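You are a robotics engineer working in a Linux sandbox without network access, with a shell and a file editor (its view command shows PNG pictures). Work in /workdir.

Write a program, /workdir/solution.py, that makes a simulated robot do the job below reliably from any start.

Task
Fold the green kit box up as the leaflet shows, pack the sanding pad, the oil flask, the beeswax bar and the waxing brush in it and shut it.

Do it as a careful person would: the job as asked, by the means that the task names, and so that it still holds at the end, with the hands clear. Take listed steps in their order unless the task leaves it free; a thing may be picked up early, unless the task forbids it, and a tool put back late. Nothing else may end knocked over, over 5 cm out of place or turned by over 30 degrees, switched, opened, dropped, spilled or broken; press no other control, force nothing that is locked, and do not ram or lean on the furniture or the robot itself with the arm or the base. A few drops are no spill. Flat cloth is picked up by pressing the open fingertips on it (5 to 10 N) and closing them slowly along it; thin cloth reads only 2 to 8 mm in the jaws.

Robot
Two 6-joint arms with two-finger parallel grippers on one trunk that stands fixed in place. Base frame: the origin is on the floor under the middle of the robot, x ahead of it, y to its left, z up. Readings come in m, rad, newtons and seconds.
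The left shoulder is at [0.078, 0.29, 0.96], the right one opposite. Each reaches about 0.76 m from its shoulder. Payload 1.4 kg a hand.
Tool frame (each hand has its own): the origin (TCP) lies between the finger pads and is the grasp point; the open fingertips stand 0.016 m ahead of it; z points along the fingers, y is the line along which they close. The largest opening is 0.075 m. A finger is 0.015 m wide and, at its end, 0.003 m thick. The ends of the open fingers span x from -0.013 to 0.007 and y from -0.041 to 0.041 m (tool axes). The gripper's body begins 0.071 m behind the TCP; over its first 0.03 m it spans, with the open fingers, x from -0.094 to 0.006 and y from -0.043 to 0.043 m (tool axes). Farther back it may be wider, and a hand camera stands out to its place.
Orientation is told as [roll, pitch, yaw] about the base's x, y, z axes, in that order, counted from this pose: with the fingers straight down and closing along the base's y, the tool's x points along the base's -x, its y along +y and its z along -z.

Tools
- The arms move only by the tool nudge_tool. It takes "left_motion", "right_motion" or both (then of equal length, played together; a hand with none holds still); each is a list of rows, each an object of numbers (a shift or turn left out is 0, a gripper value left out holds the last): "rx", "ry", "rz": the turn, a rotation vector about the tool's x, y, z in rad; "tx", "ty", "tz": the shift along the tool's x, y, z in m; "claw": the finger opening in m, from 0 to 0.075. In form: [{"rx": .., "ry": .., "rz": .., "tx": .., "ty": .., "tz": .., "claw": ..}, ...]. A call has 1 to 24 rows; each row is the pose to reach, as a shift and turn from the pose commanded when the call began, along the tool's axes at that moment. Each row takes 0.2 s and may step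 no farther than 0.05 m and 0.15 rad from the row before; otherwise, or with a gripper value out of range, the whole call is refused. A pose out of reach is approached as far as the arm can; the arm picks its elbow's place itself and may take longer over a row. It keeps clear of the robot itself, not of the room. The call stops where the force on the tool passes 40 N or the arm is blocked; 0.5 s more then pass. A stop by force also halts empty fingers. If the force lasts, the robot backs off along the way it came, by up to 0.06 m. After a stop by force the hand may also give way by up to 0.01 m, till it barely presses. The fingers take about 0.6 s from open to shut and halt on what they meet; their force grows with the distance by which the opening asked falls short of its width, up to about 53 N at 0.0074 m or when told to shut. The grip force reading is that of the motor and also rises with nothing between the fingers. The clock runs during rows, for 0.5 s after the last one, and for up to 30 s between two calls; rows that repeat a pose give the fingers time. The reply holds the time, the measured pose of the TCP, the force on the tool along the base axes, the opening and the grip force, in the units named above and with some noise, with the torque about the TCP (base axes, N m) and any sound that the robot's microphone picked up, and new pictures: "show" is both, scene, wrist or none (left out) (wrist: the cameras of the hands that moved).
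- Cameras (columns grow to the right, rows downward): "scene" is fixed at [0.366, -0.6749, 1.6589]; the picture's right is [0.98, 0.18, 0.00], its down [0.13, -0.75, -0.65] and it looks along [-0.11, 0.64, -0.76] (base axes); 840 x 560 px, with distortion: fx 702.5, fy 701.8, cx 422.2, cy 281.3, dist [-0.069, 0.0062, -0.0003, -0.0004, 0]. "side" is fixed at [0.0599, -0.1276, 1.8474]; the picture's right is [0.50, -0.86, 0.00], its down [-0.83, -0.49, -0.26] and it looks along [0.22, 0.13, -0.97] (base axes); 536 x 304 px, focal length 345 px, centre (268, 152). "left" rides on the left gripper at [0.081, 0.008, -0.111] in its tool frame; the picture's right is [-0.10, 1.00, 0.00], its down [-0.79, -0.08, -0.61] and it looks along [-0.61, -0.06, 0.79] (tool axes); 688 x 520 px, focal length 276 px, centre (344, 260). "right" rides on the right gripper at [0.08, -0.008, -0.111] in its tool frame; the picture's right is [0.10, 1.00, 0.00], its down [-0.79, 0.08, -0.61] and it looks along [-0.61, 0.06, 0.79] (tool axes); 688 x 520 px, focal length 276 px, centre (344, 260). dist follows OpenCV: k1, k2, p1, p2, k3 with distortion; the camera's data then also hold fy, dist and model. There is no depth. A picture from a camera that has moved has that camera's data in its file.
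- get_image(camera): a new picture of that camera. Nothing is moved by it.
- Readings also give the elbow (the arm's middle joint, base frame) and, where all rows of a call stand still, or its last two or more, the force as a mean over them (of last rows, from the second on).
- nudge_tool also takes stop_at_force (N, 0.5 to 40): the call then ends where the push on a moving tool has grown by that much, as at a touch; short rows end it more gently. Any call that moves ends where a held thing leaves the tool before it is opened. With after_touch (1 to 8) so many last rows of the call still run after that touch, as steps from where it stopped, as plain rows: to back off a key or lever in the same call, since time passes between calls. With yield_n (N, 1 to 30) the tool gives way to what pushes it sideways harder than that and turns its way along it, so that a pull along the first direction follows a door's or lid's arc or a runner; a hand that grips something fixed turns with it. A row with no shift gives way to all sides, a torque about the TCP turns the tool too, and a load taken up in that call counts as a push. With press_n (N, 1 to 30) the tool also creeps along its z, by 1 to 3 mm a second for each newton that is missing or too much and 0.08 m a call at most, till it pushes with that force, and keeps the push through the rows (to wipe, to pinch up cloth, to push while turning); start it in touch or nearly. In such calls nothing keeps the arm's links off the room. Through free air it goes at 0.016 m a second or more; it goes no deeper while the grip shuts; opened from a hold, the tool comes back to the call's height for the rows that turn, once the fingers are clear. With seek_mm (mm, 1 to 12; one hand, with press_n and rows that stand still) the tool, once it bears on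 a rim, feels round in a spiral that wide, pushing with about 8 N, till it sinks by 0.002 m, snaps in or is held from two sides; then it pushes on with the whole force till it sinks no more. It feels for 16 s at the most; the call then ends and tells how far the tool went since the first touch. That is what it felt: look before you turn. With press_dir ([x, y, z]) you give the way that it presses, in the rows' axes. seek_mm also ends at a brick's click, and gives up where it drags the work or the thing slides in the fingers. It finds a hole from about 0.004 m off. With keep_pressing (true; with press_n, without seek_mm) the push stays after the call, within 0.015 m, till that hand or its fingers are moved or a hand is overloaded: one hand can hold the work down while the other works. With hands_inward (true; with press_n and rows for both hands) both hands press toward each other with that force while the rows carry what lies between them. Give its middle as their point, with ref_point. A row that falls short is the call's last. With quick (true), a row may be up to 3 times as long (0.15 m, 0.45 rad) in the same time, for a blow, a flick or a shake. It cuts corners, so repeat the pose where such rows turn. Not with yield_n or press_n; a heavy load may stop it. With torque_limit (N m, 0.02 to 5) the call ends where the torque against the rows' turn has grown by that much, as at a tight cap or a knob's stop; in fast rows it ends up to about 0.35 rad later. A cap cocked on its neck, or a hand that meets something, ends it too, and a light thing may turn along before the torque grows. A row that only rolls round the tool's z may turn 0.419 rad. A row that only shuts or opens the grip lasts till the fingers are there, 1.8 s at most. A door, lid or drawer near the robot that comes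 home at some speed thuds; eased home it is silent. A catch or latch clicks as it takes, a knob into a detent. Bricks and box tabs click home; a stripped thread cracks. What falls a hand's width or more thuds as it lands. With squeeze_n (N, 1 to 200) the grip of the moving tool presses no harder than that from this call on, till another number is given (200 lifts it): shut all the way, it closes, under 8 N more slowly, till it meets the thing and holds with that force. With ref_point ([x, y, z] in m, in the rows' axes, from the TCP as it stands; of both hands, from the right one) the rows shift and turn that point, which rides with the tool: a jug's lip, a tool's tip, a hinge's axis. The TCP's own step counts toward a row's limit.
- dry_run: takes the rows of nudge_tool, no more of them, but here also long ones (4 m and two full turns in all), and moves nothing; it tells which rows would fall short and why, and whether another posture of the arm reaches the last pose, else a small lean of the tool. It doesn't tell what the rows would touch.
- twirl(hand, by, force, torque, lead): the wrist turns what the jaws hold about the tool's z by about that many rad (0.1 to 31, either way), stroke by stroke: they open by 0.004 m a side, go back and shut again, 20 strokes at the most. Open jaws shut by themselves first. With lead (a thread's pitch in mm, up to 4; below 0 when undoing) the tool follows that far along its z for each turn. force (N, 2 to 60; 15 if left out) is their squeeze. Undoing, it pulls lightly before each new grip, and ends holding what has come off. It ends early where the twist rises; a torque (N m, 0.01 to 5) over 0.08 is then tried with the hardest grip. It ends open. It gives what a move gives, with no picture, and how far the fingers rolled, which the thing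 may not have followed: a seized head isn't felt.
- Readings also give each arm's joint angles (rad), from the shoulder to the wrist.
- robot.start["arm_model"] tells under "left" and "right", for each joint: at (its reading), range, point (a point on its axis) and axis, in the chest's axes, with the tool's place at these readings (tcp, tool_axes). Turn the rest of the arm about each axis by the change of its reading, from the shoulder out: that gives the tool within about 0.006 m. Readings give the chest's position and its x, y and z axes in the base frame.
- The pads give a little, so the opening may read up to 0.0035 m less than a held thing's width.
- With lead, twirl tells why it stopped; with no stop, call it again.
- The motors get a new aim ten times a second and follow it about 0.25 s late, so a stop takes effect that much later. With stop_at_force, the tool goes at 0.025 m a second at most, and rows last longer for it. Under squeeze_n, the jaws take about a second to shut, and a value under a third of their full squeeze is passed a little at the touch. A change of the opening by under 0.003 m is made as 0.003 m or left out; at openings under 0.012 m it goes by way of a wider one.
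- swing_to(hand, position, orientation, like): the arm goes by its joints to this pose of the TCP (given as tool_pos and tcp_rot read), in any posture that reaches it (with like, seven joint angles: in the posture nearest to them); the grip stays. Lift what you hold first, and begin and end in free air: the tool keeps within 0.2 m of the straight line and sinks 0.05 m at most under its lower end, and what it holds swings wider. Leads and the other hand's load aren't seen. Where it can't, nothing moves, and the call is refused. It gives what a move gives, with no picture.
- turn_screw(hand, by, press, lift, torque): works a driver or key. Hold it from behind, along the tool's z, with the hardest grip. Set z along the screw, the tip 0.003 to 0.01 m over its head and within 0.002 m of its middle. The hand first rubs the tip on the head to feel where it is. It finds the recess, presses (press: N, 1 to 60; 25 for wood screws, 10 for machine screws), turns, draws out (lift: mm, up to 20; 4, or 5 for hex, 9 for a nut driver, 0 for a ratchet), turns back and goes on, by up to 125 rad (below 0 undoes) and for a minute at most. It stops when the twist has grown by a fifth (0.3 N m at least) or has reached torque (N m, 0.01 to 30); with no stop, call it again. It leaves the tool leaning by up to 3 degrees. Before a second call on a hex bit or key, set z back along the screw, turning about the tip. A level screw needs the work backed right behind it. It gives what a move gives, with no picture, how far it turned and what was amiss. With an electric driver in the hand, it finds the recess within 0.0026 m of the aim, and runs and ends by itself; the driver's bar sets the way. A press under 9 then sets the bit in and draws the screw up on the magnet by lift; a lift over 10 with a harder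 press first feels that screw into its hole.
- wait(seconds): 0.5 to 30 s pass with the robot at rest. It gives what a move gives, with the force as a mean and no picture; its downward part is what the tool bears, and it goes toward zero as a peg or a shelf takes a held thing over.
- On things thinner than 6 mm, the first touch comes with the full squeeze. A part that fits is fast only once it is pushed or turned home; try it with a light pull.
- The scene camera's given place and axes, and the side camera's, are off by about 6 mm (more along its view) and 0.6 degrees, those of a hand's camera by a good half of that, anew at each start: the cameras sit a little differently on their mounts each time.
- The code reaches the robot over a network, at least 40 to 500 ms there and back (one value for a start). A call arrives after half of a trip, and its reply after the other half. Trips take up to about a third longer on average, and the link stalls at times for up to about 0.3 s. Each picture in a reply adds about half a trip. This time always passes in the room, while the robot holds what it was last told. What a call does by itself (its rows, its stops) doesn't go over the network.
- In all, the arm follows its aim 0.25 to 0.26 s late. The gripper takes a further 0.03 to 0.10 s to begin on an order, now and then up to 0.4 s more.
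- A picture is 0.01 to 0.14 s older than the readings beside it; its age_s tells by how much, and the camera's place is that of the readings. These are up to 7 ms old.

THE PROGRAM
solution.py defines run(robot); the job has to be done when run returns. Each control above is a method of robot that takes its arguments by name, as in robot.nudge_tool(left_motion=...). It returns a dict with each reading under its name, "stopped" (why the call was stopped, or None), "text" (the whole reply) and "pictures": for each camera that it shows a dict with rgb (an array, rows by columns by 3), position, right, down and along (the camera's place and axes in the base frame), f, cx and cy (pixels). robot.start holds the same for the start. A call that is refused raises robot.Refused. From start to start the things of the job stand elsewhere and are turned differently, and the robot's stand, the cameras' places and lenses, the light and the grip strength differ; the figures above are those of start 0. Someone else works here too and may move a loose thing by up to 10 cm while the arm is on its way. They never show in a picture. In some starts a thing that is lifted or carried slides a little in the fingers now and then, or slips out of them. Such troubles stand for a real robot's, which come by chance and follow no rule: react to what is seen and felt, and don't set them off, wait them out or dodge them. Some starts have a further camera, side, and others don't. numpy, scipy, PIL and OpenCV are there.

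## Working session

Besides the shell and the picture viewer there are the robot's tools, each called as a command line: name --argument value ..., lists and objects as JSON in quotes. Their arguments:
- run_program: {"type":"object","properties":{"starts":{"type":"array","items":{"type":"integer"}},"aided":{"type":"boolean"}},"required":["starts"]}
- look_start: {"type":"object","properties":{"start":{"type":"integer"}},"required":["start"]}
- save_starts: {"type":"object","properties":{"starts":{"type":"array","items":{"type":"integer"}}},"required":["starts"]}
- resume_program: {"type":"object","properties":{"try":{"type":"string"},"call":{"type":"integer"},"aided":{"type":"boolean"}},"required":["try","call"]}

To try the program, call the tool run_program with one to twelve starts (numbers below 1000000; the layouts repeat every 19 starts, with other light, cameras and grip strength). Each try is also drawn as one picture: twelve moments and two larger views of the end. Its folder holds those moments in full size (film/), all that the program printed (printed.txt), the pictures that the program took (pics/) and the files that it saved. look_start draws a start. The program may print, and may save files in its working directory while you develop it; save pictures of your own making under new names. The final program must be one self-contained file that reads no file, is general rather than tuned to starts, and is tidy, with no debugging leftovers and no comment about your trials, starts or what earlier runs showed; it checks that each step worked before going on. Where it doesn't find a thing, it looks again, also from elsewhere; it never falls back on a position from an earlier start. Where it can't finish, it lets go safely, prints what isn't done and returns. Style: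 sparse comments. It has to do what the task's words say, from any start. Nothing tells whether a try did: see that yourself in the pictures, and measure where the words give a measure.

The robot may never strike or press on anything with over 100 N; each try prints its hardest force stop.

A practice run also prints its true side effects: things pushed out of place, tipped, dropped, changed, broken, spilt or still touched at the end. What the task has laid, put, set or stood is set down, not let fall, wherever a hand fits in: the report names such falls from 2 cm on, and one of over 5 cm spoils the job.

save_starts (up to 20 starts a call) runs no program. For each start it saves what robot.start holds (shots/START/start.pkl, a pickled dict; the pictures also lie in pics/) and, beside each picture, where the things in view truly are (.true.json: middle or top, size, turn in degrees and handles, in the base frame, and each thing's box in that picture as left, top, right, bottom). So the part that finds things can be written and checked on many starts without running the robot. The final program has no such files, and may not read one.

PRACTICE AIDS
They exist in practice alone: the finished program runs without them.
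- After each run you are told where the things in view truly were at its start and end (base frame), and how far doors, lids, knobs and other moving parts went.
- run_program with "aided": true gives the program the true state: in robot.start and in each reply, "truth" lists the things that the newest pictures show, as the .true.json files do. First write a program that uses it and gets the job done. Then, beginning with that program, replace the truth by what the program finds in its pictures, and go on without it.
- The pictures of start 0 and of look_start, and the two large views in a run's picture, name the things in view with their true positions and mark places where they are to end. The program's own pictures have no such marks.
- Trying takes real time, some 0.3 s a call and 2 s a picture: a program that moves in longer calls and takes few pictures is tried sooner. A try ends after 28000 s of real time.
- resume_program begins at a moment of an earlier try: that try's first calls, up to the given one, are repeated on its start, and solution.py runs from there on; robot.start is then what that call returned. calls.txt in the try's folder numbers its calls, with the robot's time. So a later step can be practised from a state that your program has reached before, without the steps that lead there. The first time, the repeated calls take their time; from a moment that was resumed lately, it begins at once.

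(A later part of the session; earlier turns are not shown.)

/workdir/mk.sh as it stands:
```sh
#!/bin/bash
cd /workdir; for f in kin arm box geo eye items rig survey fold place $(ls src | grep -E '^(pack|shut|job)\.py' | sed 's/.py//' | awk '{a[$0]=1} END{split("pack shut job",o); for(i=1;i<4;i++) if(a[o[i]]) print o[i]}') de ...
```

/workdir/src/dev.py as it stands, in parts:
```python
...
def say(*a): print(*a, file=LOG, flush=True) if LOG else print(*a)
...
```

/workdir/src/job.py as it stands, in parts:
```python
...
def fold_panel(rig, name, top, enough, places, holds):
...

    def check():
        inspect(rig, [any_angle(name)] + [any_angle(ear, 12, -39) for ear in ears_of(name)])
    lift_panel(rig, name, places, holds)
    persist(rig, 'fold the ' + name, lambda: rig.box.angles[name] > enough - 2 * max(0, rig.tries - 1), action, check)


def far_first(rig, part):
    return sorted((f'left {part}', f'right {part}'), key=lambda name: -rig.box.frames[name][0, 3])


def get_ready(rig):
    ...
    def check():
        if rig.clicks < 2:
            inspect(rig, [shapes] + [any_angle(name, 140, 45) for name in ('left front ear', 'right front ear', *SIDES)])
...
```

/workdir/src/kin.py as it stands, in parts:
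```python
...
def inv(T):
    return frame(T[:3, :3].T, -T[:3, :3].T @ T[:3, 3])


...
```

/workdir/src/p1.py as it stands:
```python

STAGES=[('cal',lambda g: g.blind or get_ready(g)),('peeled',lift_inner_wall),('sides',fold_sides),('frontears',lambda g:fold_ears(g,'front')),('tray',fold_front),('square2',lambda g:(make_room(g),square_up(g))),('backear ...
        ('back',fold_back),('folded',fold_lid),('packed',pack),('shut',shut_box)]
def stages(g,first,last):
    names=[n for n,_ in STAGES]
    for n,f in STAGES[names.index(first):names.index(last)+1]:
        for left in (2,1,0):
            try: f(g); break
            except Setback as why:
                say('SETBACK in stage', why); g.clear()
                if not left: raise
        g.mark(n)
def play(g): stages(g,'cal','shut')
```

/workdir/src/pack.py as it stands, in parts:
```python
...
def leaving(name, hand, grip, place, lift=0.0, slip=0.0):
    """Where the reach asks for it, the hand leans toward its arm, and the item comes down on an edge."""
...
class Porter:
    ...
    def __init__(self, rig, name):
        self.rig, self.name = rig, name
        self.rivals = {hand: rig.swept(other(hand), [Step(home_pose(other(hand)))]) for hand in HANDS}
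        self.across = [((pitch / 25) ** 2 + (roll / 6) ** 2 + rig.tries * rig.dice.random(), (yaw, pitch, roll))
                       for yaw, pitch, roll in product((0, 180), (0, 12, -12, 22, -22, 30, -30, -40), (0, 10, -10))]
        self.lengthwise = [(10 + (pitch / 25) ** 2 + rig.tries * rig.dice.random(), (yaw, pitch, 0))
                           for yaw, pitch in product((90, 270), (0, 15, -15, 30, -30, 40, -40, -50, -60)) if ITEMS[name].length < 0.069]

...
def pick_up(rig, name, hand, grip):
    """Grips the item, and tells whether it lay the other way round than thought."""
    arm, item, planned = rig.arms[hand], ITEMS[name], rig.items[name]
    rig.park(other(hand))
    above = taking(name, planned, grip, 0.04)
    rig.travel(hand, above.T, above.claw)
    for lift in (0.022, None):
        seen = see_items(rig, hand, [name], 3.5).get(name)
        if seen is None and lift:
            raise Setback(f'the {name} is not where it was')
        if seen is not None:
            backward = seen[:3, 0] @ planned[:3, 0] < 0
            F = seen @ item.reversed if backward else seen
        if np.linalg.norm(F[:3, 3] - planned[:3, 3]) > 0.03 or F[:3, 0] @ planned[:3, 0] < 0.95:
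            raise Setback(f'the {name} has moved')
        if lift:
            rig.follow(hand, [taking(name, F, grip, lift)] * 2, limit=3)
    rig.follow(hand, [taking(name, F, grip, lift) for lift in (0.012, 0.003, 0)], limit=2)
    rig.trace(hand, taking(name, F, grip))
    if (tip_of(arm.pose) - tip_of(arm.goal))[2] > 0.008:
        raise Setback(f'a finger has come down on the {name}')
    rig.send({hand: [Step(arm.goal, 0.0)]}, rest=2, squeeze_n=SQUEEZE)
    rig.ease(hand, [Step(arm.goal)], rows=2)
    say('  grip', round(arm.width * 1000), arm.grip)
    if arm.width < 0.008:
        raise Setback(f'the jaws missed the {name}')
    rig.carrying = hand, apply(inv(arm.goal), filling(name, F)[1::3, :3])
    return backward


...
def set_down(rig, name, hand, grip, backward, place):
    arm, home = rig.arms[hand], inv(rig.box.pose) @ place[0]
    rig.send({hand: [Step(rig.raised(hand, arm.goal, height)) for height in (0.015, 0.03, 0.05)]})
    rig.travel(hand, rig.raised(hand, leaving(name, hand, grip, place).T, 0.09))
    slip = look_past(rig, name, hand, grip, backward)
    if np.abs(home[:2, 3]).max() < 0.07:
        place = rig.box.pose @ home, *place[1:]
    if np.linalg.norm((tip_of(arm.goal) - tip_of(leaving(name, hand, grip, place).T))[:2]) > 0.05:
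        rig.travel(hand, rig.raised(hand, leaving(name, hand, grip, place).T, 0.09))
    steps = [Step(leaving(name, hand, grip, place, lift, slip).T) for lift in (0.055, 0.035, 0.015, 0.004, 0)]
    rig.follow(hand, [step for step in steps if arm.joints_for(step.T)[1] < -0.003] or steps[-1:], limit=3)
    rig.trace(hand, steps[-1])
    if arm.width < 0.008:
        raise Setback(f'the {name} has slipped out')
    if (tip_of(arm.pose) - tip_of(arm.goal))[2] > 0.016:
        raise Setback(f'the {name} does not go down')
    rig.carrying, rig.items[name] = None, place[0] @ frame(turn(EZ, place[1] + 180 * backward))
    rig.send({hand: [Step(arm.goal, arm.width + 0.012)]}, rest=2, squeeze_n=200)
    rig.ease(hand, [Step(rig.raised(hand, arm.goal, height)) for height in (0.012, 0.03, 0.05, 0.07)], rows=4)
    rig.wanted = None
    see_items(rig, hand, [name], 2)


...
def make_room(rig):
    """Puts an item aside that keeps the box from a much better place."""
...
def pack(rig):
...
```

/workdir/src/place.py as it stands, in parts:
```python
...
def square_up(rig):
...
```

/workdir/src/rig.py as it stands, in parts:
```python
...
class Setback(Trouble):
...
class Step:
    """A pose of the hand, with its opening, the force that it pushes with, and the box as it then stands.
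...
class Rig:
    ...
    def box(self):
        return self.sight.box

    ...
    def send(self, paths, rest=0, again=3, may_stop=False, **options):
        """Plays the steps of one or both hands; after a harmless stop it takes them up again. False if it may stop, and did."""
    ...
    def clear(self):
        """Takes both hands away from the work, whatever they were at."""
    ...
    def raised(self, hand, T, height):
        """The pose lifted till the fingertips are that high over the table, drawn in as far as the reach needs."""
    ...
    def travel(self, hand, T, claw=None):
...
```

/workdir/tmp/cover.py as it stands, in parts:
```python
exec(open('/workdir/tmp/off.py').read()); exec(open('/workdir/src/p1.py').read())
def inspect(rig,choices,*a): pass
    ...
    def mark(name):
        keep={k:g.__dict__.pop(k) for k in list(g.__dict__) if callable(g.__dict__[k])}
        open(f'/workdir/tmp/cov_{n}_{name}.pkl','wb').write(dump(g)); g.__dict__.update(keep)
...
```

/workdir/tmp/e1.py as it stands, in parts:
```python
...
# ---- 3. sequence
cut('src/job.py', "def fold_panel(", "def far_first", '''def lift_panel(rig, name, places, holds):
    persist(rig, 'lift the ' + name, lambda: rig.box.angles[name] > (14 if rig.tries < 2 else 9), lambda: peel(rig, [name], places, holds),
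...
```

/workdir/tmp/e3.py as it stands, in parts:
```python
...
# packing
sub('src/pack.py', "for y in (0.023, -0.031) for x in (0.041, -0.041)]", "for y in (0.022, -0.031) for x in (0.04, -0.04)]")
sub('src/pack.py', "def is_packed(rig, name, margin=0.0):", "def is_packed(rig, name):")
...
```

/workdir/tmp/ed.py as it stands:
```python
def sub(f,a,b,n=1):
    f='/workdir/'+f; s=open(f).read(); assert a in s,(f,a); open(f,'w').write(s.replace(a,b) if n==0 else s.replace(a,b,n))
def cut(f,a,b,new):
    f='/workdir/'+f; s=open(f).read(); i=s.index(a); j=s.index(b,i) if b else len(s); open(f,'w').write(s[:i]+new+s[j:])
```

```bash
cd /workdir; python3 - <<'E'
import sys; sys.path.insert(0,'tmp')
from ed import *
sub('src/pack.py',"(roll / 6) ** 2","(roll / 4.5) ** 2")
sub('src/pack.py',"""    arm, home = rig.arms[hand], inv(rig.box.pose) @ place[0]
    rig.send({hand: [Step(rig.raised(hand, arm.goal, height)) for height in (0.015, 0.03, 0.05)]})
    rig.travel(hand, rig.raised(hand, leaving(name, hand, grip, place).T, 0.09))
    slip =""","""    def check():
        if arm.width < 0.008:
            raise Setback(f'the {name} has slipped out')

    arm, home = rig.arms[hand], inv(rig.box.pose) @ place[0]
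    rig.send({hand: [Step(rig.raised(hand, arm.goal, height)) for height in (0.015, 0.03, 0.05)]})
    check()
    rig.travel(hand, rig.raised(hand, leaving(name, hand, grip, place).T, 0.09))
    check()
    slip =""")
sub('src/pack.py',"""    if arm.width < 0.008:
        raise Setback(f'the {name} has slipped out')
    if (tip_of""","""    check()
    if (tip_of""")
open('src/job.py','a').write('''

def place_tray(rig):
    make_room(rig)
    square_up(rig)


JOB = (('finding the things', get_ready), ('lifting the inner wall', lift_inner_wall), ('the sides', fold_sides), ('the front ears', partial(fold_ears, end='front')),
       ('the front wall', fold_front), ('laying the box straight', place_tray), ('the back ears', partial(fold_ears, end='back')), ('the back wall', fold_back),
       ('the wings and the flap', fold_lid), ('packing', pack), ('shutting the lid', shut_box))


def attempt(rig, stage, tries=3):
    for left in reversed(range(tries)):
        try:
            return stage(rig)
        except Setback as why:
            say('SETBACK in stage', why)
            if not left:
                raise
            rig.clear()


def run(robot):
    rig = Rig(robot)
    for done, (_, stage) in enumerate(JOB):
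        try:
            attempt(rig, stage)
        except Exception as why:
            print(f'Stopped: {why}. Not done: ' + ', '.join(what for what, _ in JOB[done:]) + '.')
            return rig.clear()
''')
open('src/p1.py','w').write('''

STAGES=list(zip('cal peeled sides frontears tray square2 backears back folded packed shut'.split(),[lambda g: g.blind or get_ready(g)]+[f for _,f in JOB[1:]]))
def stages(g,first,last):
    names=[n for n,_ in STAGES]
    for n,f in STAGES[names.index(first):names.index(last)+1]:
        attempt(g,f); g.mark(n)
def play(g): stages(g,'cal','shut')
''')
E
head -20 src/kin.py; cat src/fold.py
```

```text
import re
from contextlib import suppress
from functools import cache
from itertools import product

import numpy as np
import cv2
from scipy.ndimage import map_coordinates
from scipy.spatial import ConvexHull
from scipy.spatial.distance import cdist
from scipy.spatial.transform import Rotation as Rot

HANDS = ('left', 'right')
EX, EY, EZ = np.eye(3)
DOWN = np.diag([-1.0, 1.0, -1.0])
rad, deg = np.radians, np.degrees


def unit(v):
    v = np.asarray(v, float)


# ---------------------------------------------------------------- folding
CREASE = 1.2  # N m that a metre of crease resists with


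def ears_of(name):
    return [ear for ear in NAMES if PANELS[ear].parent == name and ear.endswith('ear')]


def resistance(name, angle, rest):
    """The moment of a crease that is bent on from where it rests. A side's ears come down on the flat walls and must bend too."""
    return CREASE * PANELS[name].width * (np.clip((angle - rest) / (12 + 0.9 * rest), 0, 1) + name.endswith('side') * np.interp(angle, (130, 145), (0, 1)))


def hand_axes(F, tilt, lean, roll):
    """Pointing at a panel that lies flat in F, tilted over its crease and leaning along it; at roll 0 the jaws close across it."""
    return F[:3, :3] @ turn(EY, -tilt) @ turn(EX, -lean) @ turn(EZ, roll) @ tool(-EZ, x=EY)


def finger_points(claw, side):
    sides = (1, -1) if side == 0 else (side,)
    return np.vstack([(EDGES + [0, claw / 2, 0]) * [1, s, 1] for s in sides])


def against(box, name, R, along, overlap, side=0, back=0.0, flank=True):
    """The pose in which a finger of the shut hand (side 0: both) touches a panel's outer face, its tip that far from the free edge,
    and the place on the panel where it touches. With flank, a panel that has not come upright yet is met by the finger's flank on its edge.
    """
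    F, panel = box.frames[name], PANELS[name]
    out, normal = F[:3, 0], F[:3, 2]
    edge = apply(F, (panel.length, along, -CARD / 2))
    if flank and normal[2] > 0:
        tip, away = edge - EZ * min(overlap, edge[2] - TABLE - 0.001), np.cross(F[:3, 1], EZ)
    else:
        tip, away = edge - overlap * out, -normal
    T = at_point(R, tip, (0.002, 0, TIP_Z))
    p = (apply(T, finger_points(0, side)) - edge) @ F[:3, :3]
    depth = p[:, 2] / -(away @ normal)
    reach = p[:, 0] + depth * (away @ out)
    on = (reach < 0.001) & (p[:, 1] + along > panel.low[1]) & (p[:, 1] + along < panel.high[1])
    first = np.argmax(np.where(on, depth, -1 - reach))
    return shifted(T, away * (back + depth[first])), (panel.length + reach[first], along + p[first, 1])


def pushing(box, name, T, load):
    """A step that pushes a panel on; while that lies low, also toward its crease so that its edge stays on the finger."""
    F = box.frames[name]
    return Step(T, 0.0, -F[:3, 0] * np.interp(F[2, 2], (0.3, 0.8), (0.5, 6.0)) * (load > 0), box=box, normal=F[:3, 2], load=load)


def hold_steps(box, option, force=16.0):
    name, spot, heading, lean, roll = option
    R = turn(EZ, heading) @ turn(EY, lean) @ turn(EZ, roll) @ DOWN
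    own = (0.007 if R[2, 0] < 0 else -0.003, 0, TIP_Z)
    return [Step(at_point(R, apply(box.frames[name], (*spot, 0)) + EZ * CARD / 2, own), 0.0, -force * EZ, own)]


def hold_options(hand, box, holds):
    options = []
    for rank, (name, spot) in enumerate(holds):
        way = BASES[hand] - apply(box.frames[name], (*spot, 0))
        home = deg(np.arctan2(way[1], way[0]))
        options += [(0.4 * rank + (swing / 60) ** 2 + ((lean - 38) / 16) ** 2 + (roll % 180 != 0) * 0.3, (name, spot, round(home + swing), lean, roll))
                    for swing, lean, roll in product(range(-80, 81, 20), (15, 28, 38, 46), range(0, 360, 45))]
    return options


def approach(rig, hand, pose_of, claw):
    """Travels to a pose close to the work, looks from there, and makes up for what that shows."""
    rig.travel(hand, pose_of(), claw)
    rig.sight.loosen(0.002)
    if not rig.look(hand) and not rig.look('scene', 'side'):
        raise Setback('the box is not where it was')
    rig.follow(hand, [Step(pose_of())], limit=3)


def take_hold(rig, hand, hold):
    def step(tipped=False):
        rig.sight.tipped = tipped
        return hold_steps(rig.box, hold)[0]

    approach(rig, hand, lambda: shifted(step().T, 0.012 * EZ), 0.0)
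    above, last = step().T, step(hold[0] == 'lid')
    down = [Step(T) for T in line(shifted(above, 0.006 * EZ), last.T, 0.007)]
    rig.ease(hand, down + [Step(last.T, 0.0, last.push * part, last.point) for part in (0.2, 0.5, 0.8, 1, 1)])
    rig.holder, rig.holding, rig.held = hand, last, hold[:2]


def let_go(rig):
    hand, step, tipped = rig.holder, rig.holding, rig.sight.tipped
    rig.holder, rig.sight.tipped = None, False
    if hand:
        rig.send({hand: [Step(step.T, 0.0, step.push * part, step.point) for part in (0.6, 0.3, 0)]})
        rig.withdraw(hand, 0.03 + 0.025 * tipped)


def swept_card(boxes):
    """Points on the edges of the panels that move from box to box, as spheres that may be passed more closely than an arm."""
    pts = [np.zeros((0, 3))]
    for a, b in zip(boxes, boxes[1:]):
        change = {name: b.angles[name] - angle for name, angle in a.angles.items()}
        moving = [any(abs(change[link]) > 3 for link in lineage(name)) for name in NAMES]
        for t in np.linspace(0, 1, int(sum(map(abs, change.values())) / 8) + 2):
            frames = list(a.folded({name: a.angles[name] + t * by for name, by in change.items()}).frames.values())
            pts += [apply(frames[i], EDGE_AT[EDGE_PANEL == i][::2]) for i in np.flatnonzero(moving)]
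    pts = np.vstack(pts)
    return np.c_[pts, np.full(len(pts), -0.005)]


def assign(rig, what, options, steps_of, holds):
    """Chooses which hand does a job and how, and has the other one hold the box down. Each new try varies the choice."""
    rig.sight.tipped = holds[0][0] == 'lid'
    box, plans = rig.box, []
    options = [(dislike + rig.tries * rig.dice.random(), option) for dislike, option in options]
    if rig.holder and rig.held in holds:
        hand = other(rig.holder)
        option, cost = rig.choose(hand, options, steps_of, rig.spheres(rig.holder))
        if option is not None and gaps_between(rig.spheres(rig.holder)[0], swept_card([step.box for step in steps_of(option)])).min() > 0.012:
            plans.append((cost - 3, hand, option, None))
    for hand in HANDS:
        option, cost = rig.choose(hand, options, steps_of, None, min([HOPELESS] + [plan[0] for plan in plans]))
        if option is None:
            continue
        helper, card = other(hand), swept_card([step.box for step in steps_of(option)])
        real, told = rig.swept(hand, steps_of(option))
        hold, _ = rig.choose(helper, hold_options(helper, box, holds), lambda o: hold_steps(box, o), (np.vstack([real, card]), told), 400)
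        if hold is None:
            continue
        steps = hold_steps(box, hold)
        option, cost = rig.choose(hand, options, steps_of, rig.swept(helper, steps))
        if option is not None:
            plans.append((cost + rig.cost(helper, steps, (card, told[-1:])) + 0.4 * holds.index(hold[:2]), hand, option, hold))
    if not plans:
        raise Trouble(f'no way to {what}')
    cost, hand, option, hold = min(plans, key=lambda plan: plan[0])
    if hold:
        rig.sight.tipped = bool(rig.holder) and rig.held[0] == 'lid'
        let_go(rig)
        if gaps_between(rig.spheres(hand)[0], rig.swept(other(hand), hold_steps(box, hold))[0]).min() < 0.08:
            rig.travel(hand, home_pose(hand))
        take_hold(rig, other(hand), hold)
    rig.worker = hand
    rig.planned(hand, what, (option, hold), cost, lambda _: steps_of(option))
    return hand, option


def peel(rig, names, places, holds):
    """Lifts a low panel's edge: one fingertip rests on the card inside the crease, the other pinches the edge up."""
    length = sum(PANELS[name].length for name in names)
    rest = sum(rig.box.angles[name] for name in names)

    def grip(option, angle, inside=min(0.016, 0.069 - length), pin=None):
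        along, lean, roll, _ = option
        H = rig.box.crease(names[0])
        span = np.array([inside + length * np.cos(rad(angle)) + 0.005 * (angle == 0), length * np.sin(rad(angle))])
        R = hand_axes(H, deg(np.arctan2(span[1], span[0])) - 3, lean, roll)
        width = min(OPEN, np.linalg.norm(span))
        own = np.array([0.007 if R[2, 0] < -0.02 else -0.003, np.sign(-R[:, 1] @ H[:3, 0]) * width / 2, TIP_Z])
        pin = apply(H, (-inside, along, CARD / 2)) if pin is None else pin
        point = own * [1, np.interp(angle, (0, 6), (0.3, 1)), 1] + R[2] * span[1]
        push = -EZ * np.interp(angle, (25, 45), (14, 11.5)) - H[:3, 0] * np.interp(angle, (0, 50), (6, 4.8))
        return Step(at_point(R, pin, own), width, push, point, rig.box.folded({name: (rest + angle) / len(names) for name in names})), own

    options = [(i * 0.2 + (lean / 15) ** 2 + ((50 - top) / 12) ** 2, (along, lean, roll, top))
               for (i, along), lean, roll, top in product(enumerate(places), (0, 8, -8, 15, -15, 22, -22, 29, -29, 38, -38), (0, 180), (50, 43, 36, 29))]
    hand, option = assign(rig, 'lift the ' + names[-1], options, lambda o: [grip(o, angle)[0] for angle in (0, o[-1])], holds)
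    arm, top = rig.arms[hand], option[-1]
    approach(rig, hand, lambda: shifted(grip(option, 0)[0].T, (0.012 + length * np.sin(rad(rest))) * EZ), grip(option, 0)[0].claw)
    start, own = grip(option, 0)
    rig.follow(hand, [Step(shifted(start.T, z * EZ)) for z in (0.005, 0.003)], limit=3)
    rig.send({hand: [Step(start.T, None, -down * EZ, start.point) for down in (2, 5.5, 10, 14)] + [start]}, rest=1)
    rig.trace(hand, start)
    rig.send({hand: [Step(start.T, 0.0, start.push, start.point)]}, squeeze_n=(8, 11)[rig.tries % 2])
    rig.trace(hand, start)
    pin = apply(arm.pose, own * [1, arm.width / start.claw, 1])
    pin[2] = TABLE + CARD
    inside = max(0.0, arm.width - length + 0.002)
    for angles in np.array_split(np.linspace(0, top, top // 3)[1:], 2):
        steps = [grip(option, angle, inside, pin)[0] for angle in angles]
        through = rig.send({hand: [Step(step.T, None, step.push, step.point) for step in steps]}, may_stop=True)
        rig.trace(hand, steps[-1])
        if not through or arm.width < length - 0.012:
            break
    last = steps[-1]
    rig.send({hand: [Step(last.T, OPEN, -8 * EZ, own)] * 2}, squeeze_n=200)
    rig.ease(hand, [Step(last.T, None, -4 * EZ, own), Step(last.T), Step(shifted(last.T, 0.015 * EZ))])
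    rig.sight.expect({names[-1]: kept_angle(rest + angles[-1] - 4)}, 6)


def overhang(R, F):
    """How far the shut fingers' flank that faces the crease hangs over."""
    p = finger_points(0, 0) @ R.T
    low, high = p[p[:, 2] < p[:, 2].min() + 0.005], p[p[:, 2] < p[:, 2].min() + 0.025]
    return deg(np.arctan2((low @ F[:3, 0]).min() - (high @ F[:3, 0]).min(), 0.02))


def fold_over(rig, name, top, places, holds):
    """Pushes a raised panel over with the shut fingers, then lets it spring back to what it keeps."""
    panel = PANELS[name]
    rig.sight.tipped = holds[0][0] == 'lid'
    H, rest = rig.box.crease(name), rig.box.angles[name]
    deep = 0.3 * panel.length
    first = min(deep, panel.length * np.sin(rad(rest)) - 0.001)

    def push(option, angle, back=0.0):
        along, tilt, lean, roll = option
        now = rig.box.folded({name: angle})
        overlap = np.interp(angle, (55, 90), (first, deep))
        T, (out, _) = against(now, name, hand_axes(H, tilt, lean, roll), along, overlap, back=back)
        return pushing(now, name, T, (back <= 0) * resistance(name, angle + 1, rest) / max(out, panel.length - overlap))

    def press(angle, share=1.0):
        step = push(option, angle)
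        return Step(step.T, 0.0, share * step.load * step.normal, box=step.box)

    hang = {pose: overhang(hand_axes(H, *pose), H) for pose in product((-25, -15, -5, 5, 15, 25), (0, 15, -15, 30, -30, 42, -42), range(0, 360, 45))}
    options = [(i * 0.2 + (max(0, h + 5) / 12) ** 2 + (pose[0] / 30) ** 2 + (pose[1] / 30) ** 2 + (pose[2] % 90 != 0) * 0.3, (along, *pose))
               for i, along in enumerate(places) for pose, h in hang.items() if h < 45]
    hand, option = assign(rig, 'fold the ' + name, options, lambda o: [push(o, rest, 0.011), push(o, 80), push(o, top)], holds)
    approach(rig, hand, lambda: shifted(push(option, rest, 0.011).T, 0.008 * EZ), 0.0)
    rig.follow(hand, [Step(push(option, rest, back).T) for back in (0.01, 0.008, 0.003)], limit=3)
    angles, free = np.linspace(rest, top, int((top - rest) / 9) + 2), rig.arms[hand].bias
    rig.follow(hand, [push(option, angle) for angle in angles[angles < 85]], patience=3)
    rig.arms[hand].bias = free
    rig.follow(hand, [press(angle, 0.85) for angle in np.r_[angles[angles >= 85], top]], 8, patience=2)
    kept = kept_angle(min(top, 150) if ears_of(name) else top)
    rig.ease(hand, [press(angle, max(0, 0.6 - i / 10)) for i, angle in enumerate(np.linspace(top, kept - 10, 12))] + [push(option, kept - 10, 0.006)], rows=8)
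    rig.sight.expect({name: kept, **dict.fromkeys(ears_of(name), -10)}, 6)
    rig.withdraw(hand)


def fold_ear(rig, name, holds, top=163, loose=0.0048):
    """Takes the ear loosely between the jaws and turns it in, far past square and back."""
    rest, upward, side = rig.box.angles[name], np.sign(rig.box.crease(name)[2, 1]), PANELS[name].parent

    def held(option, angle, claw=loose, lift=0.0, pull=0.0, upright=0.0):
        out, toward, lean, aslant, more, ahead, flip = option
        now, askew = rig.box.folded({name: angle, side: rig.box.angles[side] + upright}), max(0, ahead - angle + rest)
        F = now.frames[name]
        axes, point = (F @ bend(askew))[:3, :3], apply(F, (out, 0.002 * upward, 0))
        way = lean * unit((point - BASES[toward]) * [1, 1, 0]) @ axes
        across = np.clip(way[2], -aslant, aslant)
        axes = axes @ turn(EZ, upward * (way[0] + more)) @ turn(EX, -upward * across)
        T = at_point(tool(-upward * axes[:, 1], y=flip * axes[:, 2]), point, (0.002, 0, TIP_Z + lift))
        return Step(T, claw + 0.025 * np.sin(rad(askew + abs(across))), pull * resistance(name, angle, rest) / out * F[:3, 2], box=now)

    leans = [(HANDS[0], 0, 0)] + list(product(HANDS, (14, 24, 33), (0, 10)))
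    options = [((lean / 20) ** 2 + (aslant / 5) ** 2 + (more / 16) ** 2 + (ahead / 16) ** 2 + (0.047 - out) * 100, (out, toward, lean, aslant, more, ahead, flip))
               for out, (toward, lean, aslant), more, ahead, flip in product((0.047, 0.04), leans, (0, 12, -12), (0, 15, 30), (1, -1))]
    hand, option = assign(rig, 'fold the ' + name, options, lambda o: [held(o, rest, 0.026, 0.025)] + [held(o, a) for a in (rest, 45, 85, 125, top) if rest <= a <= top], holds)
    approach(rig, hand, lambda: held(option, rest, 0.026, 0.03).T, 0.026)
    rest = rig.box.angles[name]
    rig.follow(hand, [held(option, rest, 0.026, lift) for lift in (0.012, 0)], limit=2)
    rig.send({hand: [held(option, rest)]}, rest=1, squeeze_n=200)
    for angles in np.array_split(np.linspace(rest, top, int((top - rest) / 7) + 5)[1:], 4):
        rig.send({hand: [held(option, angle, pull=0.8) for angle in angles]})
        rig.trace(hand, held(option, angles[-1]))
        rig.arms[hand].make_up(0.6, 2)
    kept = max(84, kept_angle(top - 6))
    rig.ease(hand, [held(option, angle) for angle in np.linspace(top, kept, int(top - kept) // 8 + 2)])
    lacking = np.clip(93 - rig.box.angles[side], 0, 11)
    if lacking > 6:
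        rig.send({hand: [held(option, kept, 0.0, upright=lacking * part) for part in (0, 0, 0.4, 0.8, 1, 1, 0.6, 0.3)]}, squeeze_n=20)
        rig.trace(hand, held(option, kept))
    rig.send({hand: [held(option, kept, 0.024, lift, upright=0.3 * lacking) for lift in (0, 0, 0, 0.012, 0.03, 0.05)]}, squeeze_n=200)
    rig.sight.expect({name: kept}, 6)
    rig.sight.doubt([side], 3)


SIDES = ('left side', 'right side')
FRONT = ('front wall', 'wall top', 'inner wall')
LOCKED = {'front wall': 90, 'wall top': 85, 'inner wall': 95, 'left side': 89, 'right side': 89, 'left front ear': 90, 'right front ear': 90}
HEEL = np.array([-0.085, 0, -0.071])


def astride(rig, option, height, claw, down=0.0):
    """The jaws round the end of the double wall, the hand leaning so far that its heel lies on the wall's top."""
    lean, roll = option
    H, box = rig.box.crease('front wall'), rig.box.folded(LOCKED)
    ahead = hand_axes(H, 0, 0, roll)[:, 0]
    T = at_point(tool(-EZ, x=ahead) @ turn(EY, lean), apply(H, (-0.004, 0, height)) + 0.066 * ahead)
    return Step(T, claw, -down * EZ - 2 * H[:3, 0], HEEL, box.folded(dict.fromkeys(FRONT, 0)))


def roll_front(rig, holds):
    """Bends the inner wall into a hook, pushes the front wall up by it, and rolls it over the ears."""
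    box, rig.clicks = rig.box, 0
    H = box.crease('front wall')
    wall, hook = box.angles['front wall'], box.angles['wall top'] + box.angles['inner wall']
    rest = wall + hook
    first = min(0.012, apply(box.frames['inner wall'], (0.052, 0, -CARD / 2))[2] - TABLE - 0.001)
    # the front wall's angle, the wall top's and the inner wall's, and the share of their strength that wall and hook resist with
    path = np.array([(wall, box.angles['wall top'], box.angles['inner wall'], 0, 0)] + [row for row in (
        (10, 16, 24, 0.9, 0.9), (8, 27, 41, 0.7, 1), (25, 26.5, 39.5, 1, 0.95), (86, 26.5, 39.5, 1, 0.85),
        (87, 30, 70, 0.9, 1.2), (88, 45, 95, 0.9, 1.3), (90, 90, 90, 0.9, 1)) if sum(row[:3]) > rest + 10 and row[0] > wall - 5])

    def state(total):
        row = [np.interp(total, path[:, :3].sum(1), column) for column in path.T]
        return rig.box.folded(dict(zip(FRONT, row))), np.array(row[3:])

    def push(option, total, back=0.0):
        along, tilt, lean, roll, steep, _ = option
        now, shares = state(total)
        R = hand_axes(H, np.interp(total, (40, 70, 90, 145, 185, 225, 270), (tilt, 0, 0, -steep, -steep, -8, 8)), lean, roll)
        side = np.sign(-R[:, 1] @ H[:3, 0])
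        T, (out, _) = against(now, 'inner wall', R, along, np.interp(total, (40, 75), (first, 0.012)), side, back, flank=total < 90)
        claw = np.interp(total, (105, 140), (0, 0.058))
        if total > 145:
            claw = min(0.058, trailing_gap(now, T, side) + np.interp(total, (175, 200), (0.005, 0)))
        touch = apply(now.frames['inner wall'], (out, along, 0))
        levers = np.array([np.cross(-H[:3, 1], touch - apply(now.frames[name], (x, along, 0))) for name, x in (('front wall', 0), ('wall top', 0.0035))])
        force = np.linalg.lstsq(np.vstack([levers, 0.004 * np.eye(3)]), np.r_[shares * CREASE * 0.18, 0, 0, 0], rcond=None)[0]
        force = force * np.interp(total, (200, 250), (1, 0)) - np.interp(total, (200, 235, 270), (0, 5, 3)) * EZ
        force -= now.frames['front wall'][:3, 0] * max(0, np.interp(total, (60, 90), (6.5, 0)) + force @ now.frames['front wall'][:3, 0]) * (total < 90)
        return Step(T @ frame(p=(0, -side * claw / 2, 0)), claw, force * (back <= 0), (0, side * claw / 2, TIP_Z), now)

    def trailing_gap(now, T, side):
        F = now.frames['front wall']
        p = (apply(T, finger_points(0, -side)) - F[:3, 3]) @ F[:3, :3]
        way = -side * T[:3, 1] @ F[:3, :3]
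        gap = (p[:, 2] + CARD / 2) / -way[2]
        reach = p[:, 0] + gap * way[0]
        return max(0.0, gap[reach < max(0.0545, reach.min() + 0.001)].max())

    def steps_of(option):
        rolling = [push(option, rest, 0.015)] + [push(option, total) for total in (80, 144, 180, 220, 266) if total > rest]
        return rolling + [astride(rig, (option[-1], option[3]), 0.01, 0.012, 20)]

    options = [(((0.055 - along) / 0.02) ** 2 + ((tilt + 15) / 12) ** 2 + (lean / 18) ** 2 + ((28 - steep) / 8) ** 2 + (22 - heel) / 2,
                (along * np.cos(rad(roll)), tilt, lean, roll, steep, heel))
               for along, tilt, lean, roll, steep, heel in product((0.055, 0.04, 0.025), (-15, -5, 5, 15), (0, 12, -12, 24, -24), (0, 180), (28, 20), (22, 19))]
    hand, option = assign(rig, 'fold the front wall', options, steps_of, holds)
    approach(rig, hand, lambda: shifted(push(option, rest, 0.015).T, 0.008 * EZ), push(option, rest).claw)
    rig.follow(hand, [Step(push(option, rest, back).T) for back in (0.014, 0.012, 0.006)], limit=3)
    totals = np.linspace(270, rest, int((270 - rest) / 9) + 2)[::-1]
    rig.follow(hand, [push(option, total) for total in totals], limit=6, patience=2)
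    rig.send({hand: [Step(push(option, 270).T, 0.0)]}, rest=4, squeeze_n=40)
    rig.trace(hand, push(option, 270))
    rig.mark('rolled')
    if not 0.005 < rig.arms[hand].width < 0.02:
        raise Setback('the front wall has not come between the jaws')
    seat_tabs(rig, hand, (option[-1], option[3]))


def seat_tabs(rig, hand, option):
    """Presses the wall's top down with the heel of the hand while the jaws pinch the tabs into their slots."""
    arm = rig.arms[hand]

    def pressing(claw, down, rise=0.0):
        return astride(rig, option, apply(inv(rig.box.crease('front wall')), tip_of(arm.pose))[2] + rise, claw, down)

    rig.ease(hand, [Step(arm.pose, 0.022)], rows=3, squeeze_n=200)
    rig.send({hand: [Step(T) for T in line(arm.goal, astride(rig, option, 0.02, 0).T, 0.01, 0.06)]}, rest=1)
    rig.follow(hand, [astride(rig, option, 0.018, 0.016), astride(rig, option, 0.016, 0.012)], limit=4)
    for downs in ((6, 13, 19, 24), (18, 27), (18, 30)):
        for down in downs:
            rig.send({hand: [pressing(0.012, down)]}, rest=1)
            rig.trace(hand, pressing(0.012, down))
        rig.send({hand: [pressing(0.0, down)]}, rest=2)
        rig.trace(hand, pressing(0.0, 24))
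        rig.send({hand: [pressing(0.016, down)]}, rest=2)
        rig.trace(hand, pressing(0.016, 24))
        if rig.clicks > 1:
            break
    rig.ease(hand, [pressing(0.03, down) for down in (24, 16, 8, 0)] + [pressing(0.03, 0, 0.01)])
    rig.sight.expect(LOCKED, 1 if rig.clicks > 1 else 4)
    rig.withdraw(hand, 0.05)


def raise_back(rig, holds):
    """Takes the flap between the jaws, stands the back wall up by it, and lays the lid back again."""
    rest = rig.box.angles['flap']

    def held(option, angle, claw=0.006, pull=0.0):
        along, steep, first, last, end, flip = option
        now = rig.box.folded({'back wall': angle, 'lid': np.interp(angle, (0, 20), (0, 4)), 'flap': np.interp(angle, (0, 10, 30, 90), (steep, steep - 8, 25, end))})
        F = now.frames['flap']
        R = tool(F[:3, :3] @ turn(EZ, np.interp(angle, (20, 85), (first, last))) @ -EX, y=flip * F[:3, 2])
        return Step(at_point(R, apply(F, (0.024, along, 0)), (0.002, 0, TIP_Z)), claw, pull * now.frames['lid'][:3, 0], box=now)

    def under(option, back, lift=0.0):
        R, H = held(option, 0).T[:3, :3], rig.box.crease('flap')
        edge = PANELS['flap'].length * np.cos(rad(rest))
        return Step(at_point(R, apply(H, (edge - 0.014 + back, option[0], 0.003 + lift)), (0.002, -np.sign(R[2, 1]) * 0.015, TIP_Z)), 0.03, box=rig.box)

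    options = [((first / 30) ** 2 + ((last - first) / 50) ** 2 + (along / 0.06) ** 2 + ((15 - end) / 30) ** 2 + (steep - 36) / 10, (along, steep, first, last, end, flip))
               for along, steep, first, last, end, flip in product((0, 0.03, -0.03, 0.05, -0.05), (36, 48, 60), (0, 15, -15, 30, -30), range(-60, 61, 20), (15, 0, -15), (1, -1))]
    hand, option = assign(rig, 'raise the back wall', options, lambda o: [under(o, 0.022), under(o, 0)] + [held(o, angle, pull=3) for angle in (10, 45, 70, 90)], holds)
    approach(rig, hand, lambda: under(option, 0.022, 0.02).T, 0.03)
    rig.follow(hand, [under(option, *place) for place in ((0.022, 0.007), (0.02, 0), (0.01, 0), (0, 0), (0, 0))], limit=3)
    rig.send({hand: [Step(under(option, 0, 0.008).T, 0.014), held(option, 3)]}, rest=1, squeeze_n=200)
    rig.trace(hand, held(option, 3))
    rig.sight.expect({'back wall': 40}, 10)
    for start, end, claw, pull in ((3, 20, 0.006, 0), (20, 60, 0.0, 3), (60, 90, 0.0, 3), (90, 20, 0.006, 0), (20, 0, 0.006, 0)):
        rig.send({hand: [held(option, angle, claw, pull) for angle in np.linspace(start, end, abs(end - start) // 5 + 2)[1:]]}, squeeze_n=200 if claw else 15)
        rig.trace(hand, held(option, end))
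    rig.ease(hand, [held(option, angle) for angle in np.linspace(0, 20, 6)])
    rig.send({hand: [Step(held(option, 20).T @ frame(p=-back * EZ), 0.03) for back in (0, 0, 0.015, 0.03, 0.045)]})
    rig.sight.expect({'back wall': 18, 'lid': 0, 'flap': max(rest, kept_angle(option[1]))}, 4)


def lay_back(rig, holds):
    """Presses a lid that has stayed up down to the table, since from there it could tip the tray."""
    rest = rig.box.angles['back wall']

    def pressing(option, angle, down=0.0, lift=0.0):
        now = rig.box.folded({'back wall': angle})
        step = hold_steps(now, option, down)[0]
        return Step(shifted(step.T, lift * EZ), 0.0, step.push, step.point, now)

    options = [pair for hand in HANDS for pair in hold_options(hand, rig.box, [('lid', (0.03, 0))])]
    hand, option = assign(rig, 'lay the lid back', options, lambda o: [pressing(o, rest, 0, 0.012), pressing(o, 0, 6)], holds)
    approach(rig, hand, lambda: pressing(option, rest, 0, 0.015).T, 0.0)
    rig.send({hand: [pressing(option, angle, 3) for angle in np.linspace(rest, 0, 8)] + [pressing(option, 0, 8)]}, rest=1)
    rig.trace(hand, pressing(option, 0, 8))
    rig.ease(hand, [pressing(option, angle) for angle in np.linspace(0, 20, 5)])
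    rig.sight.expect({'back wall': 18, 'lid': 0}, 4)
    rig.withdraw(hand)
```

```bash
cd /workdir; sed -i 's/^from functools import cache$/from functools import cache, partial/' src/kin.py
grep -n "say(\|rig\.trace\|self\.trace\|\.planned(\|\.mark(\|\.checked(\|\.spotted(\|true_slip\|travel_cost\|\.tight\|\.status()" src/{kin,arm,box,geo,eye,items,rig,survey}.py | cut -c1-200; cat src/survey.py src/items.py
```

```text
src/rig.py:194:                self.trace(hand, step)
src/rig.py:260:        self.tight = {name: np.min(gap) for name, gap in gaps.items()}
src/rig.py:261:        return strain + sum((max(0, -gap) / 0.006) ** 3 for gap in self.tight.values())
src/rig.py:342:        self.travel_cost, legs = self.route(hand, T, claw)
src/survey.py:99:    rig.checked(choices, margin, len(before))
src/survey.py:112:    rig.spotted(found, hand)


# ---------------------------------------------------------------- getting to know the place
ALL_CAMERAS = ('scene', 'side') + HANDS
DEPTH = 0.375  # of the table, in front of the leaflet


def find_box(rig, pictures):
    sight = rig.sight
    sight.locate([(picture, sight.camera(picture.camera)) for picture in pictures])
    return max([sight.fit(picture) for picture in sorted(pictures, key=lambda picture: picture.camera in HANDS)])


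def seek_box(rig):
    rig.clear()
    for spot in ((0.4, 0.15), (0.4, 0), (0.45, 0.25)):
        if find_box(rig, rig.pictures(*ALL_CAMERAS)) > 0.6:
            return
        look_at(rig, 'left', (*spot, TABLE))
    raise Trouble('the box is not to be seen')


def find_leaflet(rig, pictures):
    """The pose of the leaflet, from the line along which table turns into paper; just behind the blank if that isn't seen."""
    cell, length = 0.004, 105
    near = rig.box.pose[0, 3] + 0.05
    grid = np.stack(np.meshgrid(np.arange(0, 0.3, cell), np.arange(-0.45, 0.45, cell), [0], indexing='ij'), -1)[:, :, 0]
    best = (0.08, frame(turn(EY, 33), (rim(rig.box)[:, 0].max() + 0.02, rig.box.pose[1, 3], TABLE)))
    for yaw in range(-12, 13):
        F = frame(turn(EZ, yaw), (near, rig.box.pose[1, 3], TABLE))
        votes, weights = 0, 0.2
        for picture in pictures:
            uv = picture.project(rig.sight.camera(picture.camera), apply(F, grid.reshape(-1, 3))).reshape(*grid.shape[:2], 2)
            red, green, blue = (sample(picture.rgb[..., i], uv) + 5 for i in range(3))
            pale, clear = blue / np.maximum(red, green), sample(picture.clear, uv)
            weight = clear[4:] * clear[:-4] * (1 if picture.camera == 'scene' else 0.3)
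            votes += weight * np.clip(np.minimum(np.log(blue[4:] / blue[:-4]), 2 * (pale[4:] - pale[:-4])), -0.1, 0.3)
            weights += weight
        score = cv2.blur(votes / weights, (length, 3), borderType=cv2.BORDER_CONSTANT) * (1 - grid[2:-2, :, 0])
        i, j = np.unravel_index(score.argmax(), score.shape)
        if score[i, j] > best[0]:
            best = score[i, j], frame(turn(EZ, yaw) @ turn(EY, 33), apply(F, grid[i + 2, j]))
    return best[1]


def viewing(hand, target, option, aside=-0.01):
    swing, lean, roll, distance = option
    way = BASES[hand] - target
    R = turn(EZ, deg(np.arctan2(way[1], way[0])) + swing) @ turn(EY, lean) @ turn(EZ, 180 - swing + roll) @ DOWN
    return at_point(R, target, (aside, 0, distance))


def look_at(rig, hand, target, poorness=lambda C: 0.0, distances=(0.08, 0.12, 0.17)):
    """Brings the hand's camera over the target, where its view is the least poor."""
    arm, options = rig.arms[hand], []
    for option in product((0, 35, -35), (0, 17, 34, 50), (0, 40, -40, 80, -80), distances):
        T = viewing(hand, np.array(target), option, 0.02)
        if rig.reach_cost(hand, T)[0] < 3:
            effort = 4 * np.linalg.norm(T[:3, 3] - arm.pose[:3, 3]) + 0.4 * np.linalg.norm(logm(T[:3, :3].T @ arm.pose[:3, :3]))
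            options.append((effort + poorness(T @ arm.camera_mount()) + rig.tries * rig.dice.random(), T))
    T, _ = rig.choose(hand, options, lambda T: [Step(T, OPEN)], rig.spheres(other(hand)), free=True)
    if T is not None:
        rig.travel(hand, T, OPEN)


def look_at_folds(rig, hand, names, before):
    """Goes to where the edges in the picture tell most about these folds, away from the places that it has looked from."""
    box, lens, rival = rig.box, rig.sight.lenses[hand], rig.spheres(other(hand))[0]
    moved = [name for name in NAMES if set(names) & set(lineage(name))]

    def poorness(C):
        pts, _, across, owner = visible_edges(lens, C, box, moved)
        rays = (pts - C[:3, 3])[:, None] * np.linspace(0.2, 1, 9)[:, None] + C[:3, 3]
        free = gaps_between(np.c_[rays.reshape(-1, 3), np.full(rays.size // 3, 0.015)], rival).reshape(-1, 9).min(1) > 0
        shifts = edge_slopes(lens, C, box, pts, across, owner, False)[free][:, [8 + NAMES.index(name) for name in names]]
        telling = np.minimum(1, (2 * shifts) ** 2).sum(0).min()
        return 30 / (2 + telling) + sum(6 * np.exp(-(np.linalg.norm(C[:3, 3] - place) / 0.08) ** 2) for place in before)
    look_at(rig, hand, np.mean([apply(box.frames[name], PANELS[name].outline.mean(0)) for name in names], 0), poorness, (0.07, 0.11))


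def inspect(rig, choices, sure=4.5):
    """Measures some folds, from further places till the pictures leave no doubt. Each choice is a list of guesses."""
    names, seen, before, hand = [name for guesses in choices for name in guesses[0]], [], [], rig.worker
    for left in (3, 2, 1, 0):
        rig.sight.loosen(0.002)
        pictures = rig.sight.aligned(rig.pictures(hand, *([] if seen else ['scene'])), names)
        seen += pictures
        margin = min([rig.sight.decide(seen, guesses) for guesses in choices]) if seen else 0
        if margin > sure or not left:
            break
        before.append(rig.sight.camera(hand)[:3, 3])
        if left == 2 and not seen:
            seek_box(rig)
        if left == 1 and not rig.holder:
            hand = other(hand)
        look_at_folds(rig, hand, names, before)
    for picture in pictures:
        rig.sight.fit(picture)
    rig.checked(choices, margin, len(before))


def see_items(rig, hand, names, slant=1.45):
    """Notes and gives the poses of those items that the hand's camera shows well from where it is."""
    picture, found = rig.pictures(hand)[0], {}
    rig.sight.fit(picture)
    eye = rig.sight.camera(hand)[:3, 3]
    for name, (fit, pose) in spot_items(rig.sight, picture, names).items():
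        packed = name in rig.items and name != rig.wanted and is_packed(rig, name)
        if fit > (0.55 if packed else 0.38) and np.linalg.norm(eye - pose[:3, 3]) < min(0.42, slant * (eye[2] - TABLE)):
            found[name] = pose @ ITEMS[name].reversed if packed and pose[:3, 0] @ rig.items[name][:3, 0] < 0 else pose
    rig.items.update(found)
    rig.spotted(found, hand)
    return found


def look_down_at(rig, hand, spot):
    if hand != rig.worker:
        rig.park(rig.worker)
    rig.worker = hand
    look_at(rig, hand, spot, lambda C: 20 * (1 + unit(spot - C[:3, 3])[2]) + 20 * abs(C[2, 3] - TABLE - 0.26))


def find_items(rig, names):
    """Looks for the items from near by: where they last were, where the fixed cameras show them, then all over the table."""
    missing = list(names)

    def spots():
        yield from (rig.items[name][:3, 3] for name in list(missing) if name in missing and name in rig.items)
        yield np.array([0.42, -0.2, TABLE])
        for hand in HANDS:
            rig.travel(hand, home_pose(hand))
        for picture in rig.pictures('scene', 'side'):
            yield from (pose[:3, 3] for name, (_, pose) in spot_items(rig.sight, picture, list(missing)).items() if name in missing)
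        yield rig.box.pose[:3, 3]
        yield from (np.array([x, y, TABLE]) for y, x in product((-0.25, -0.05, 0.15, -0.42, 0.35), (0.62, 0.3, 0.46)))

    if rig.items and missing:
        for name in see_items(rig, rig.worker, missing):
            missing.remove(name)
    for spot in spots() if missing else ():
        look_down_at(rig, HANDS[int(spot[1] < 0.05)], spot)
        for name in see_items(rig, rig.worker, missing, 1.45 + 0.6 * (spot[0] > 0.6)):
            missing.remove(name)
        if not missing:
            return
    if missing:
        raise Trouble('could not find the ' + ', the '.join(missing))


def calibrate(rig, hand):
    """The hand looks at the blank in several postures, which shows how far its readings are off."""
    s = 1 if hand == 'left' else -1
    for spot, wish in (((0, -0.03), (0, 0, 0)), ((0, -0.08), (-50 * s, 35, -70 * s)), ((0, -0.03), (0, 35, 0)), ((0, 0), (55 * s, 35, 80 * s)), ((0, -0.03), (0, 12, 95 * s))):
        target = apply(rig.box.pose, (*spot, 0))
        options = [(((np.array(change) / (25, 10, 25, 0.03)) ** 2).sum(), np.r_[wish, 0.11] + change)
                   for change in product((0, 25, -25), (0, 10, 20), (0, 25, -25), (0, 0.04))]
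        option, _ = rig.choose(hand, options, lambda o: [Step(viewing(hand, target, o), OPEN)], rig.spheres(other(hand)), 12, True)
        if option is not None:
            rig.travel(hand, viewing(hand, target, option), OPEN)
            rig.look(hand)


# ---------------------------------------------------------------- the things to pack
def block(x0, x1, half, z0, z1):
    return np.array(list(product((x0, x1), (-half, half), (z0, z1)))) / 1000


class Item:
    """Its frame lies under its middle, x along it. Its looks are coloured blocks, drawn one over the other; the last one is sought first."""

    def __init__(self, size, looks, middle=0.0):
        self.length, self.width, self.height = np.array(size) / 1000
        self.high = np.array([self.length / 2, self.width / 2, self.height])
        self.low = self.high * [-1, -1, 0]
        self.looks, self.middle = looks, middle
        self.reversed = frame(turn(EZ, 180), 2 * middle * EX)


ITEMS = {'sanding pad': Item((66, 40, 18), [('blue', block(-33, 33, 20, 0, 18))]),
         'oil flask': Item((71, 36, 19), [('black', block(23, 35, 6, 5, 14)), ('brown', block(-34.5, 20, 16.5, 5, 15)), ('white', block(-27.5, 12, 11, 19, 19))], -0.006),
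         'beeswax bar': Item((60, 34, 18), [('yellow', block(-30, 30, 17, 0, 18))]),
         'waxing brush': Item((68, 28, 19), [('red', block(-34, 34, 14, 9, 19))])}


def ramp(x, a, b):
    return np.clip((x - a) / (b - a), 0, 1)


def colours(picture):
    """How well each pixel matches each colour, judged against the table's wood."""
    red, green, blue = np.log(picture.rgb + 8).transpose(2, 0, 1)
    u, v, light = red - green - 0.14, blue - green + 0.12, green - 5.07
    wood = (np.hypot(u, v) < 0.12) & (light > -0.5)
    if wood.sum() > 2000:
        u, v, light = (x - np.median(x[wood]) for x in (u, v, light))
    yellow, glossy = (ramp(-v, *limits) * ramp(np.abs(u - 0.05), 0.32, 0.22) for limits in ((0.22, 0.42), (0.09, 0.17)))
    return {'blue': ramp(v, 0.26, 0.42) * ramp(-u, 0.18, 0.3),
            'yellow': glossy * cv2.dilate(cv2.blur(yellow, (3, 3)), np.ones((45, 45))),
            'red': ramp(u, 0.24, 0.44),
            'brown': ramp(u, 0.04, 0.16) * ramp(-light, 0.15, 0.45),
            'white': ramp(v - u, 0.06, 0.18) * ramp(light, -0.2, 0.05) * ramp(np.hypot(u + 0.14, v - 0.13), 0.28, 0.18),
            'black': ramp(-light, 0.4, 0.8) * ramp(u, -0.45, -0.3) * ramp(v - u, 0.05, 0.2)}


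def ground(box, eye, ray):
    """The frame, where the ray meets it, of what a thing seen along the ray lies on."""
    for name in ('lid', 'back wall', 'base'):
        F = box.frames[name] @ frame(p=EZ * CARD / 2)
        point = eye + ray * ((F[:3, 3] - eye) @ F[:3, 2] + 0.012) / (ray @ F[:3, 2]) - 0.012 * F[:3, 2]
        if F[2, 2] > 0.7 and within(PANELS[name].outline, apply(inv(F), point)):
            return frame(F[:3, :3], point)
    return frame(p=eye + ray * (TABLE + 0.012 - eye[2]) / ray[2] - 0.012 * EZ)


class Match:
    """Lays an item's looks onto the part of a picture round the frame F, leaving out what the box's panels screen."""

    def __init__(self, picture, C, box, item, F, shades):
        self.picture, self.C, self.item, clear = picture, C, item, picture.clear.copy()
        for name, P in box.frames.items():
            outline = apply(P, PANELS[name].outline)
            if np.prod(apply(inv(P), [C[:3, 3], apply(F, 0.012 * EZ)])[:, 2]) < 0 and apply(inv(C), outline)[:, 2].min() > 0.01:
                cv2.fillConvexPoly(clear, np.int32(picture.project(C, outline)), 0)
        around = picture.project(C, apply(F, block(-65, 65, 65, 0, 20)))
        self.corner, end = np.clip([around.min(0), around.max(0)], 0, clear.shape[::-1]).astype(int)
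        part = np.s_[self.corner[1]:end[1], self.corner[0]:end[0]]
        self.clear, self.chief = clear[part], shades[item.looks[-1][0]][part]
        self.gains = [0 * self.clear] + [(2 * shades[colour][part] - 0.8) * self.clear for colour, _ in item.looks]

    def outlines(self, F):
        return [cv2.convexHull(np.int32(8 * (self.picture.project(self.C, apply(F, corners)) - self.corner))) for _, corners in self.item.looks]

    def drawn(self, F):
        mask = np.zeros(self.clear.shape, np.uint8)
        for i, outline in enumerate(self.outlines(F)):
            cv2.fillConvexPoly(mask, outline, i + 1, shift=3)
        return mask

    def score(self, F):
        return np.choose(self.drawn(F), self.gains).sum()

    def refined(self, F):
        for scale in (4, 4, 4, 2, 2, 1, 1, 0.5):
            F = max((F @ frame(turn(EZ, 2 * yaw), (x / 1000, y / 1000, 0)) for x, y, yaw in scale * np.vstack([np.zeros(3), np.eye(3), -np.eye(3)])), key=self.score)
        return F

    def fit(self, F):
        """How well the item fits there, from 0 to 1."""
        mask = self.drawn(F) > 0
        area = max(mask.sum(), sum(cv2.contourArea(outline) for outline in self.outlines(F)[:2]) / 64, 1)
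        near, far = (cv2.dilate(np.uint8(mask), np.ones(2 * [int(np.sqrt(area) * by) + 3])) for by in (0.15, 0.5))
        return (self.score(F) / 1.2 - 2 * self.chief[far > near].sum()) / area


def spot_items(sight, picture, names):
    """For each of these items, the best match in the picture: its fit and its pose."""
    C, shades, found = sight.camera(picture.camera), colours(picture), {}
    for name in names:
        item = ITEMS[name]
        colour, corners = item.looks[-1]
        _, _, stats, centres = cv2.connectedComponentsWithStats(np.uint8(cv2.blur(shades[colour], (3, 3)) * picture.clear > 0.45))
        for size, uv in zip(stats[1:, 4], centres[1:]):
            ray = unit(picture.on_plane(C, uv, TABLE)[0] - C[:3, 3])
            if size < 20 or ray[2] > -0.3:
                continue
            F = ground(sight.box, C[:3, 3], ray)
            expected = cv2.contourArea(cv2.convexHull(np.float32(picture.project(C, apply(F, corners)))))
            if 0.3 < size / expected < 2.5 and 0.14 < F[0, 3] < 0.95 and abs(F[1, 3]) < 0.65:
                match = Match(picture, C, sight.box, item, F, shades)
                pose = match.refined(max((F @ frame(turn(EZ, yaw)) @ frame(p=-item.middle * EX) for yaw in range(0, 360, 20)), key=match.score))
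                pose = max(pose, match.refined(pose @ item.reversed), key=match.score)
                if match.fit(pose) > found.get(name, (0.33,))[0]:
                    found[name] = match.fit(pose), pose
    return found
```

```bash
cd /workdir; ./mk.sh p1; mkdir -p old/ctx14; cp -r src old/ctx14/; export OMP_NUM_THREADS=1 OPENBLAS_NUM_THREADS=1; timeout 400 python3 tmp/b3.py 6 8 2>&1 | cut -c1-330
```

```text
pk n6 s6 moved 0 bw=10 fl=52 lw=88 lbe=84 rw=88 rbe=83 touch ['left f-base', 'left f-lid', 'right f-base'] [[42,-31,12],[46,19,12],[-40,-33,12],[-37,18,12]] SHUT bw=87 li=95 fl=82 tries 1
pk n8 s8 moved 0 bw=19 fl=52 lw=88 lbe=84 rw=88 rbe=84 touch [] [[-38,-32,12],[42,-32,12],[-41,25,12],[40,20,12]] SHUT bw=87 li=94 fl=84 tries 1
```

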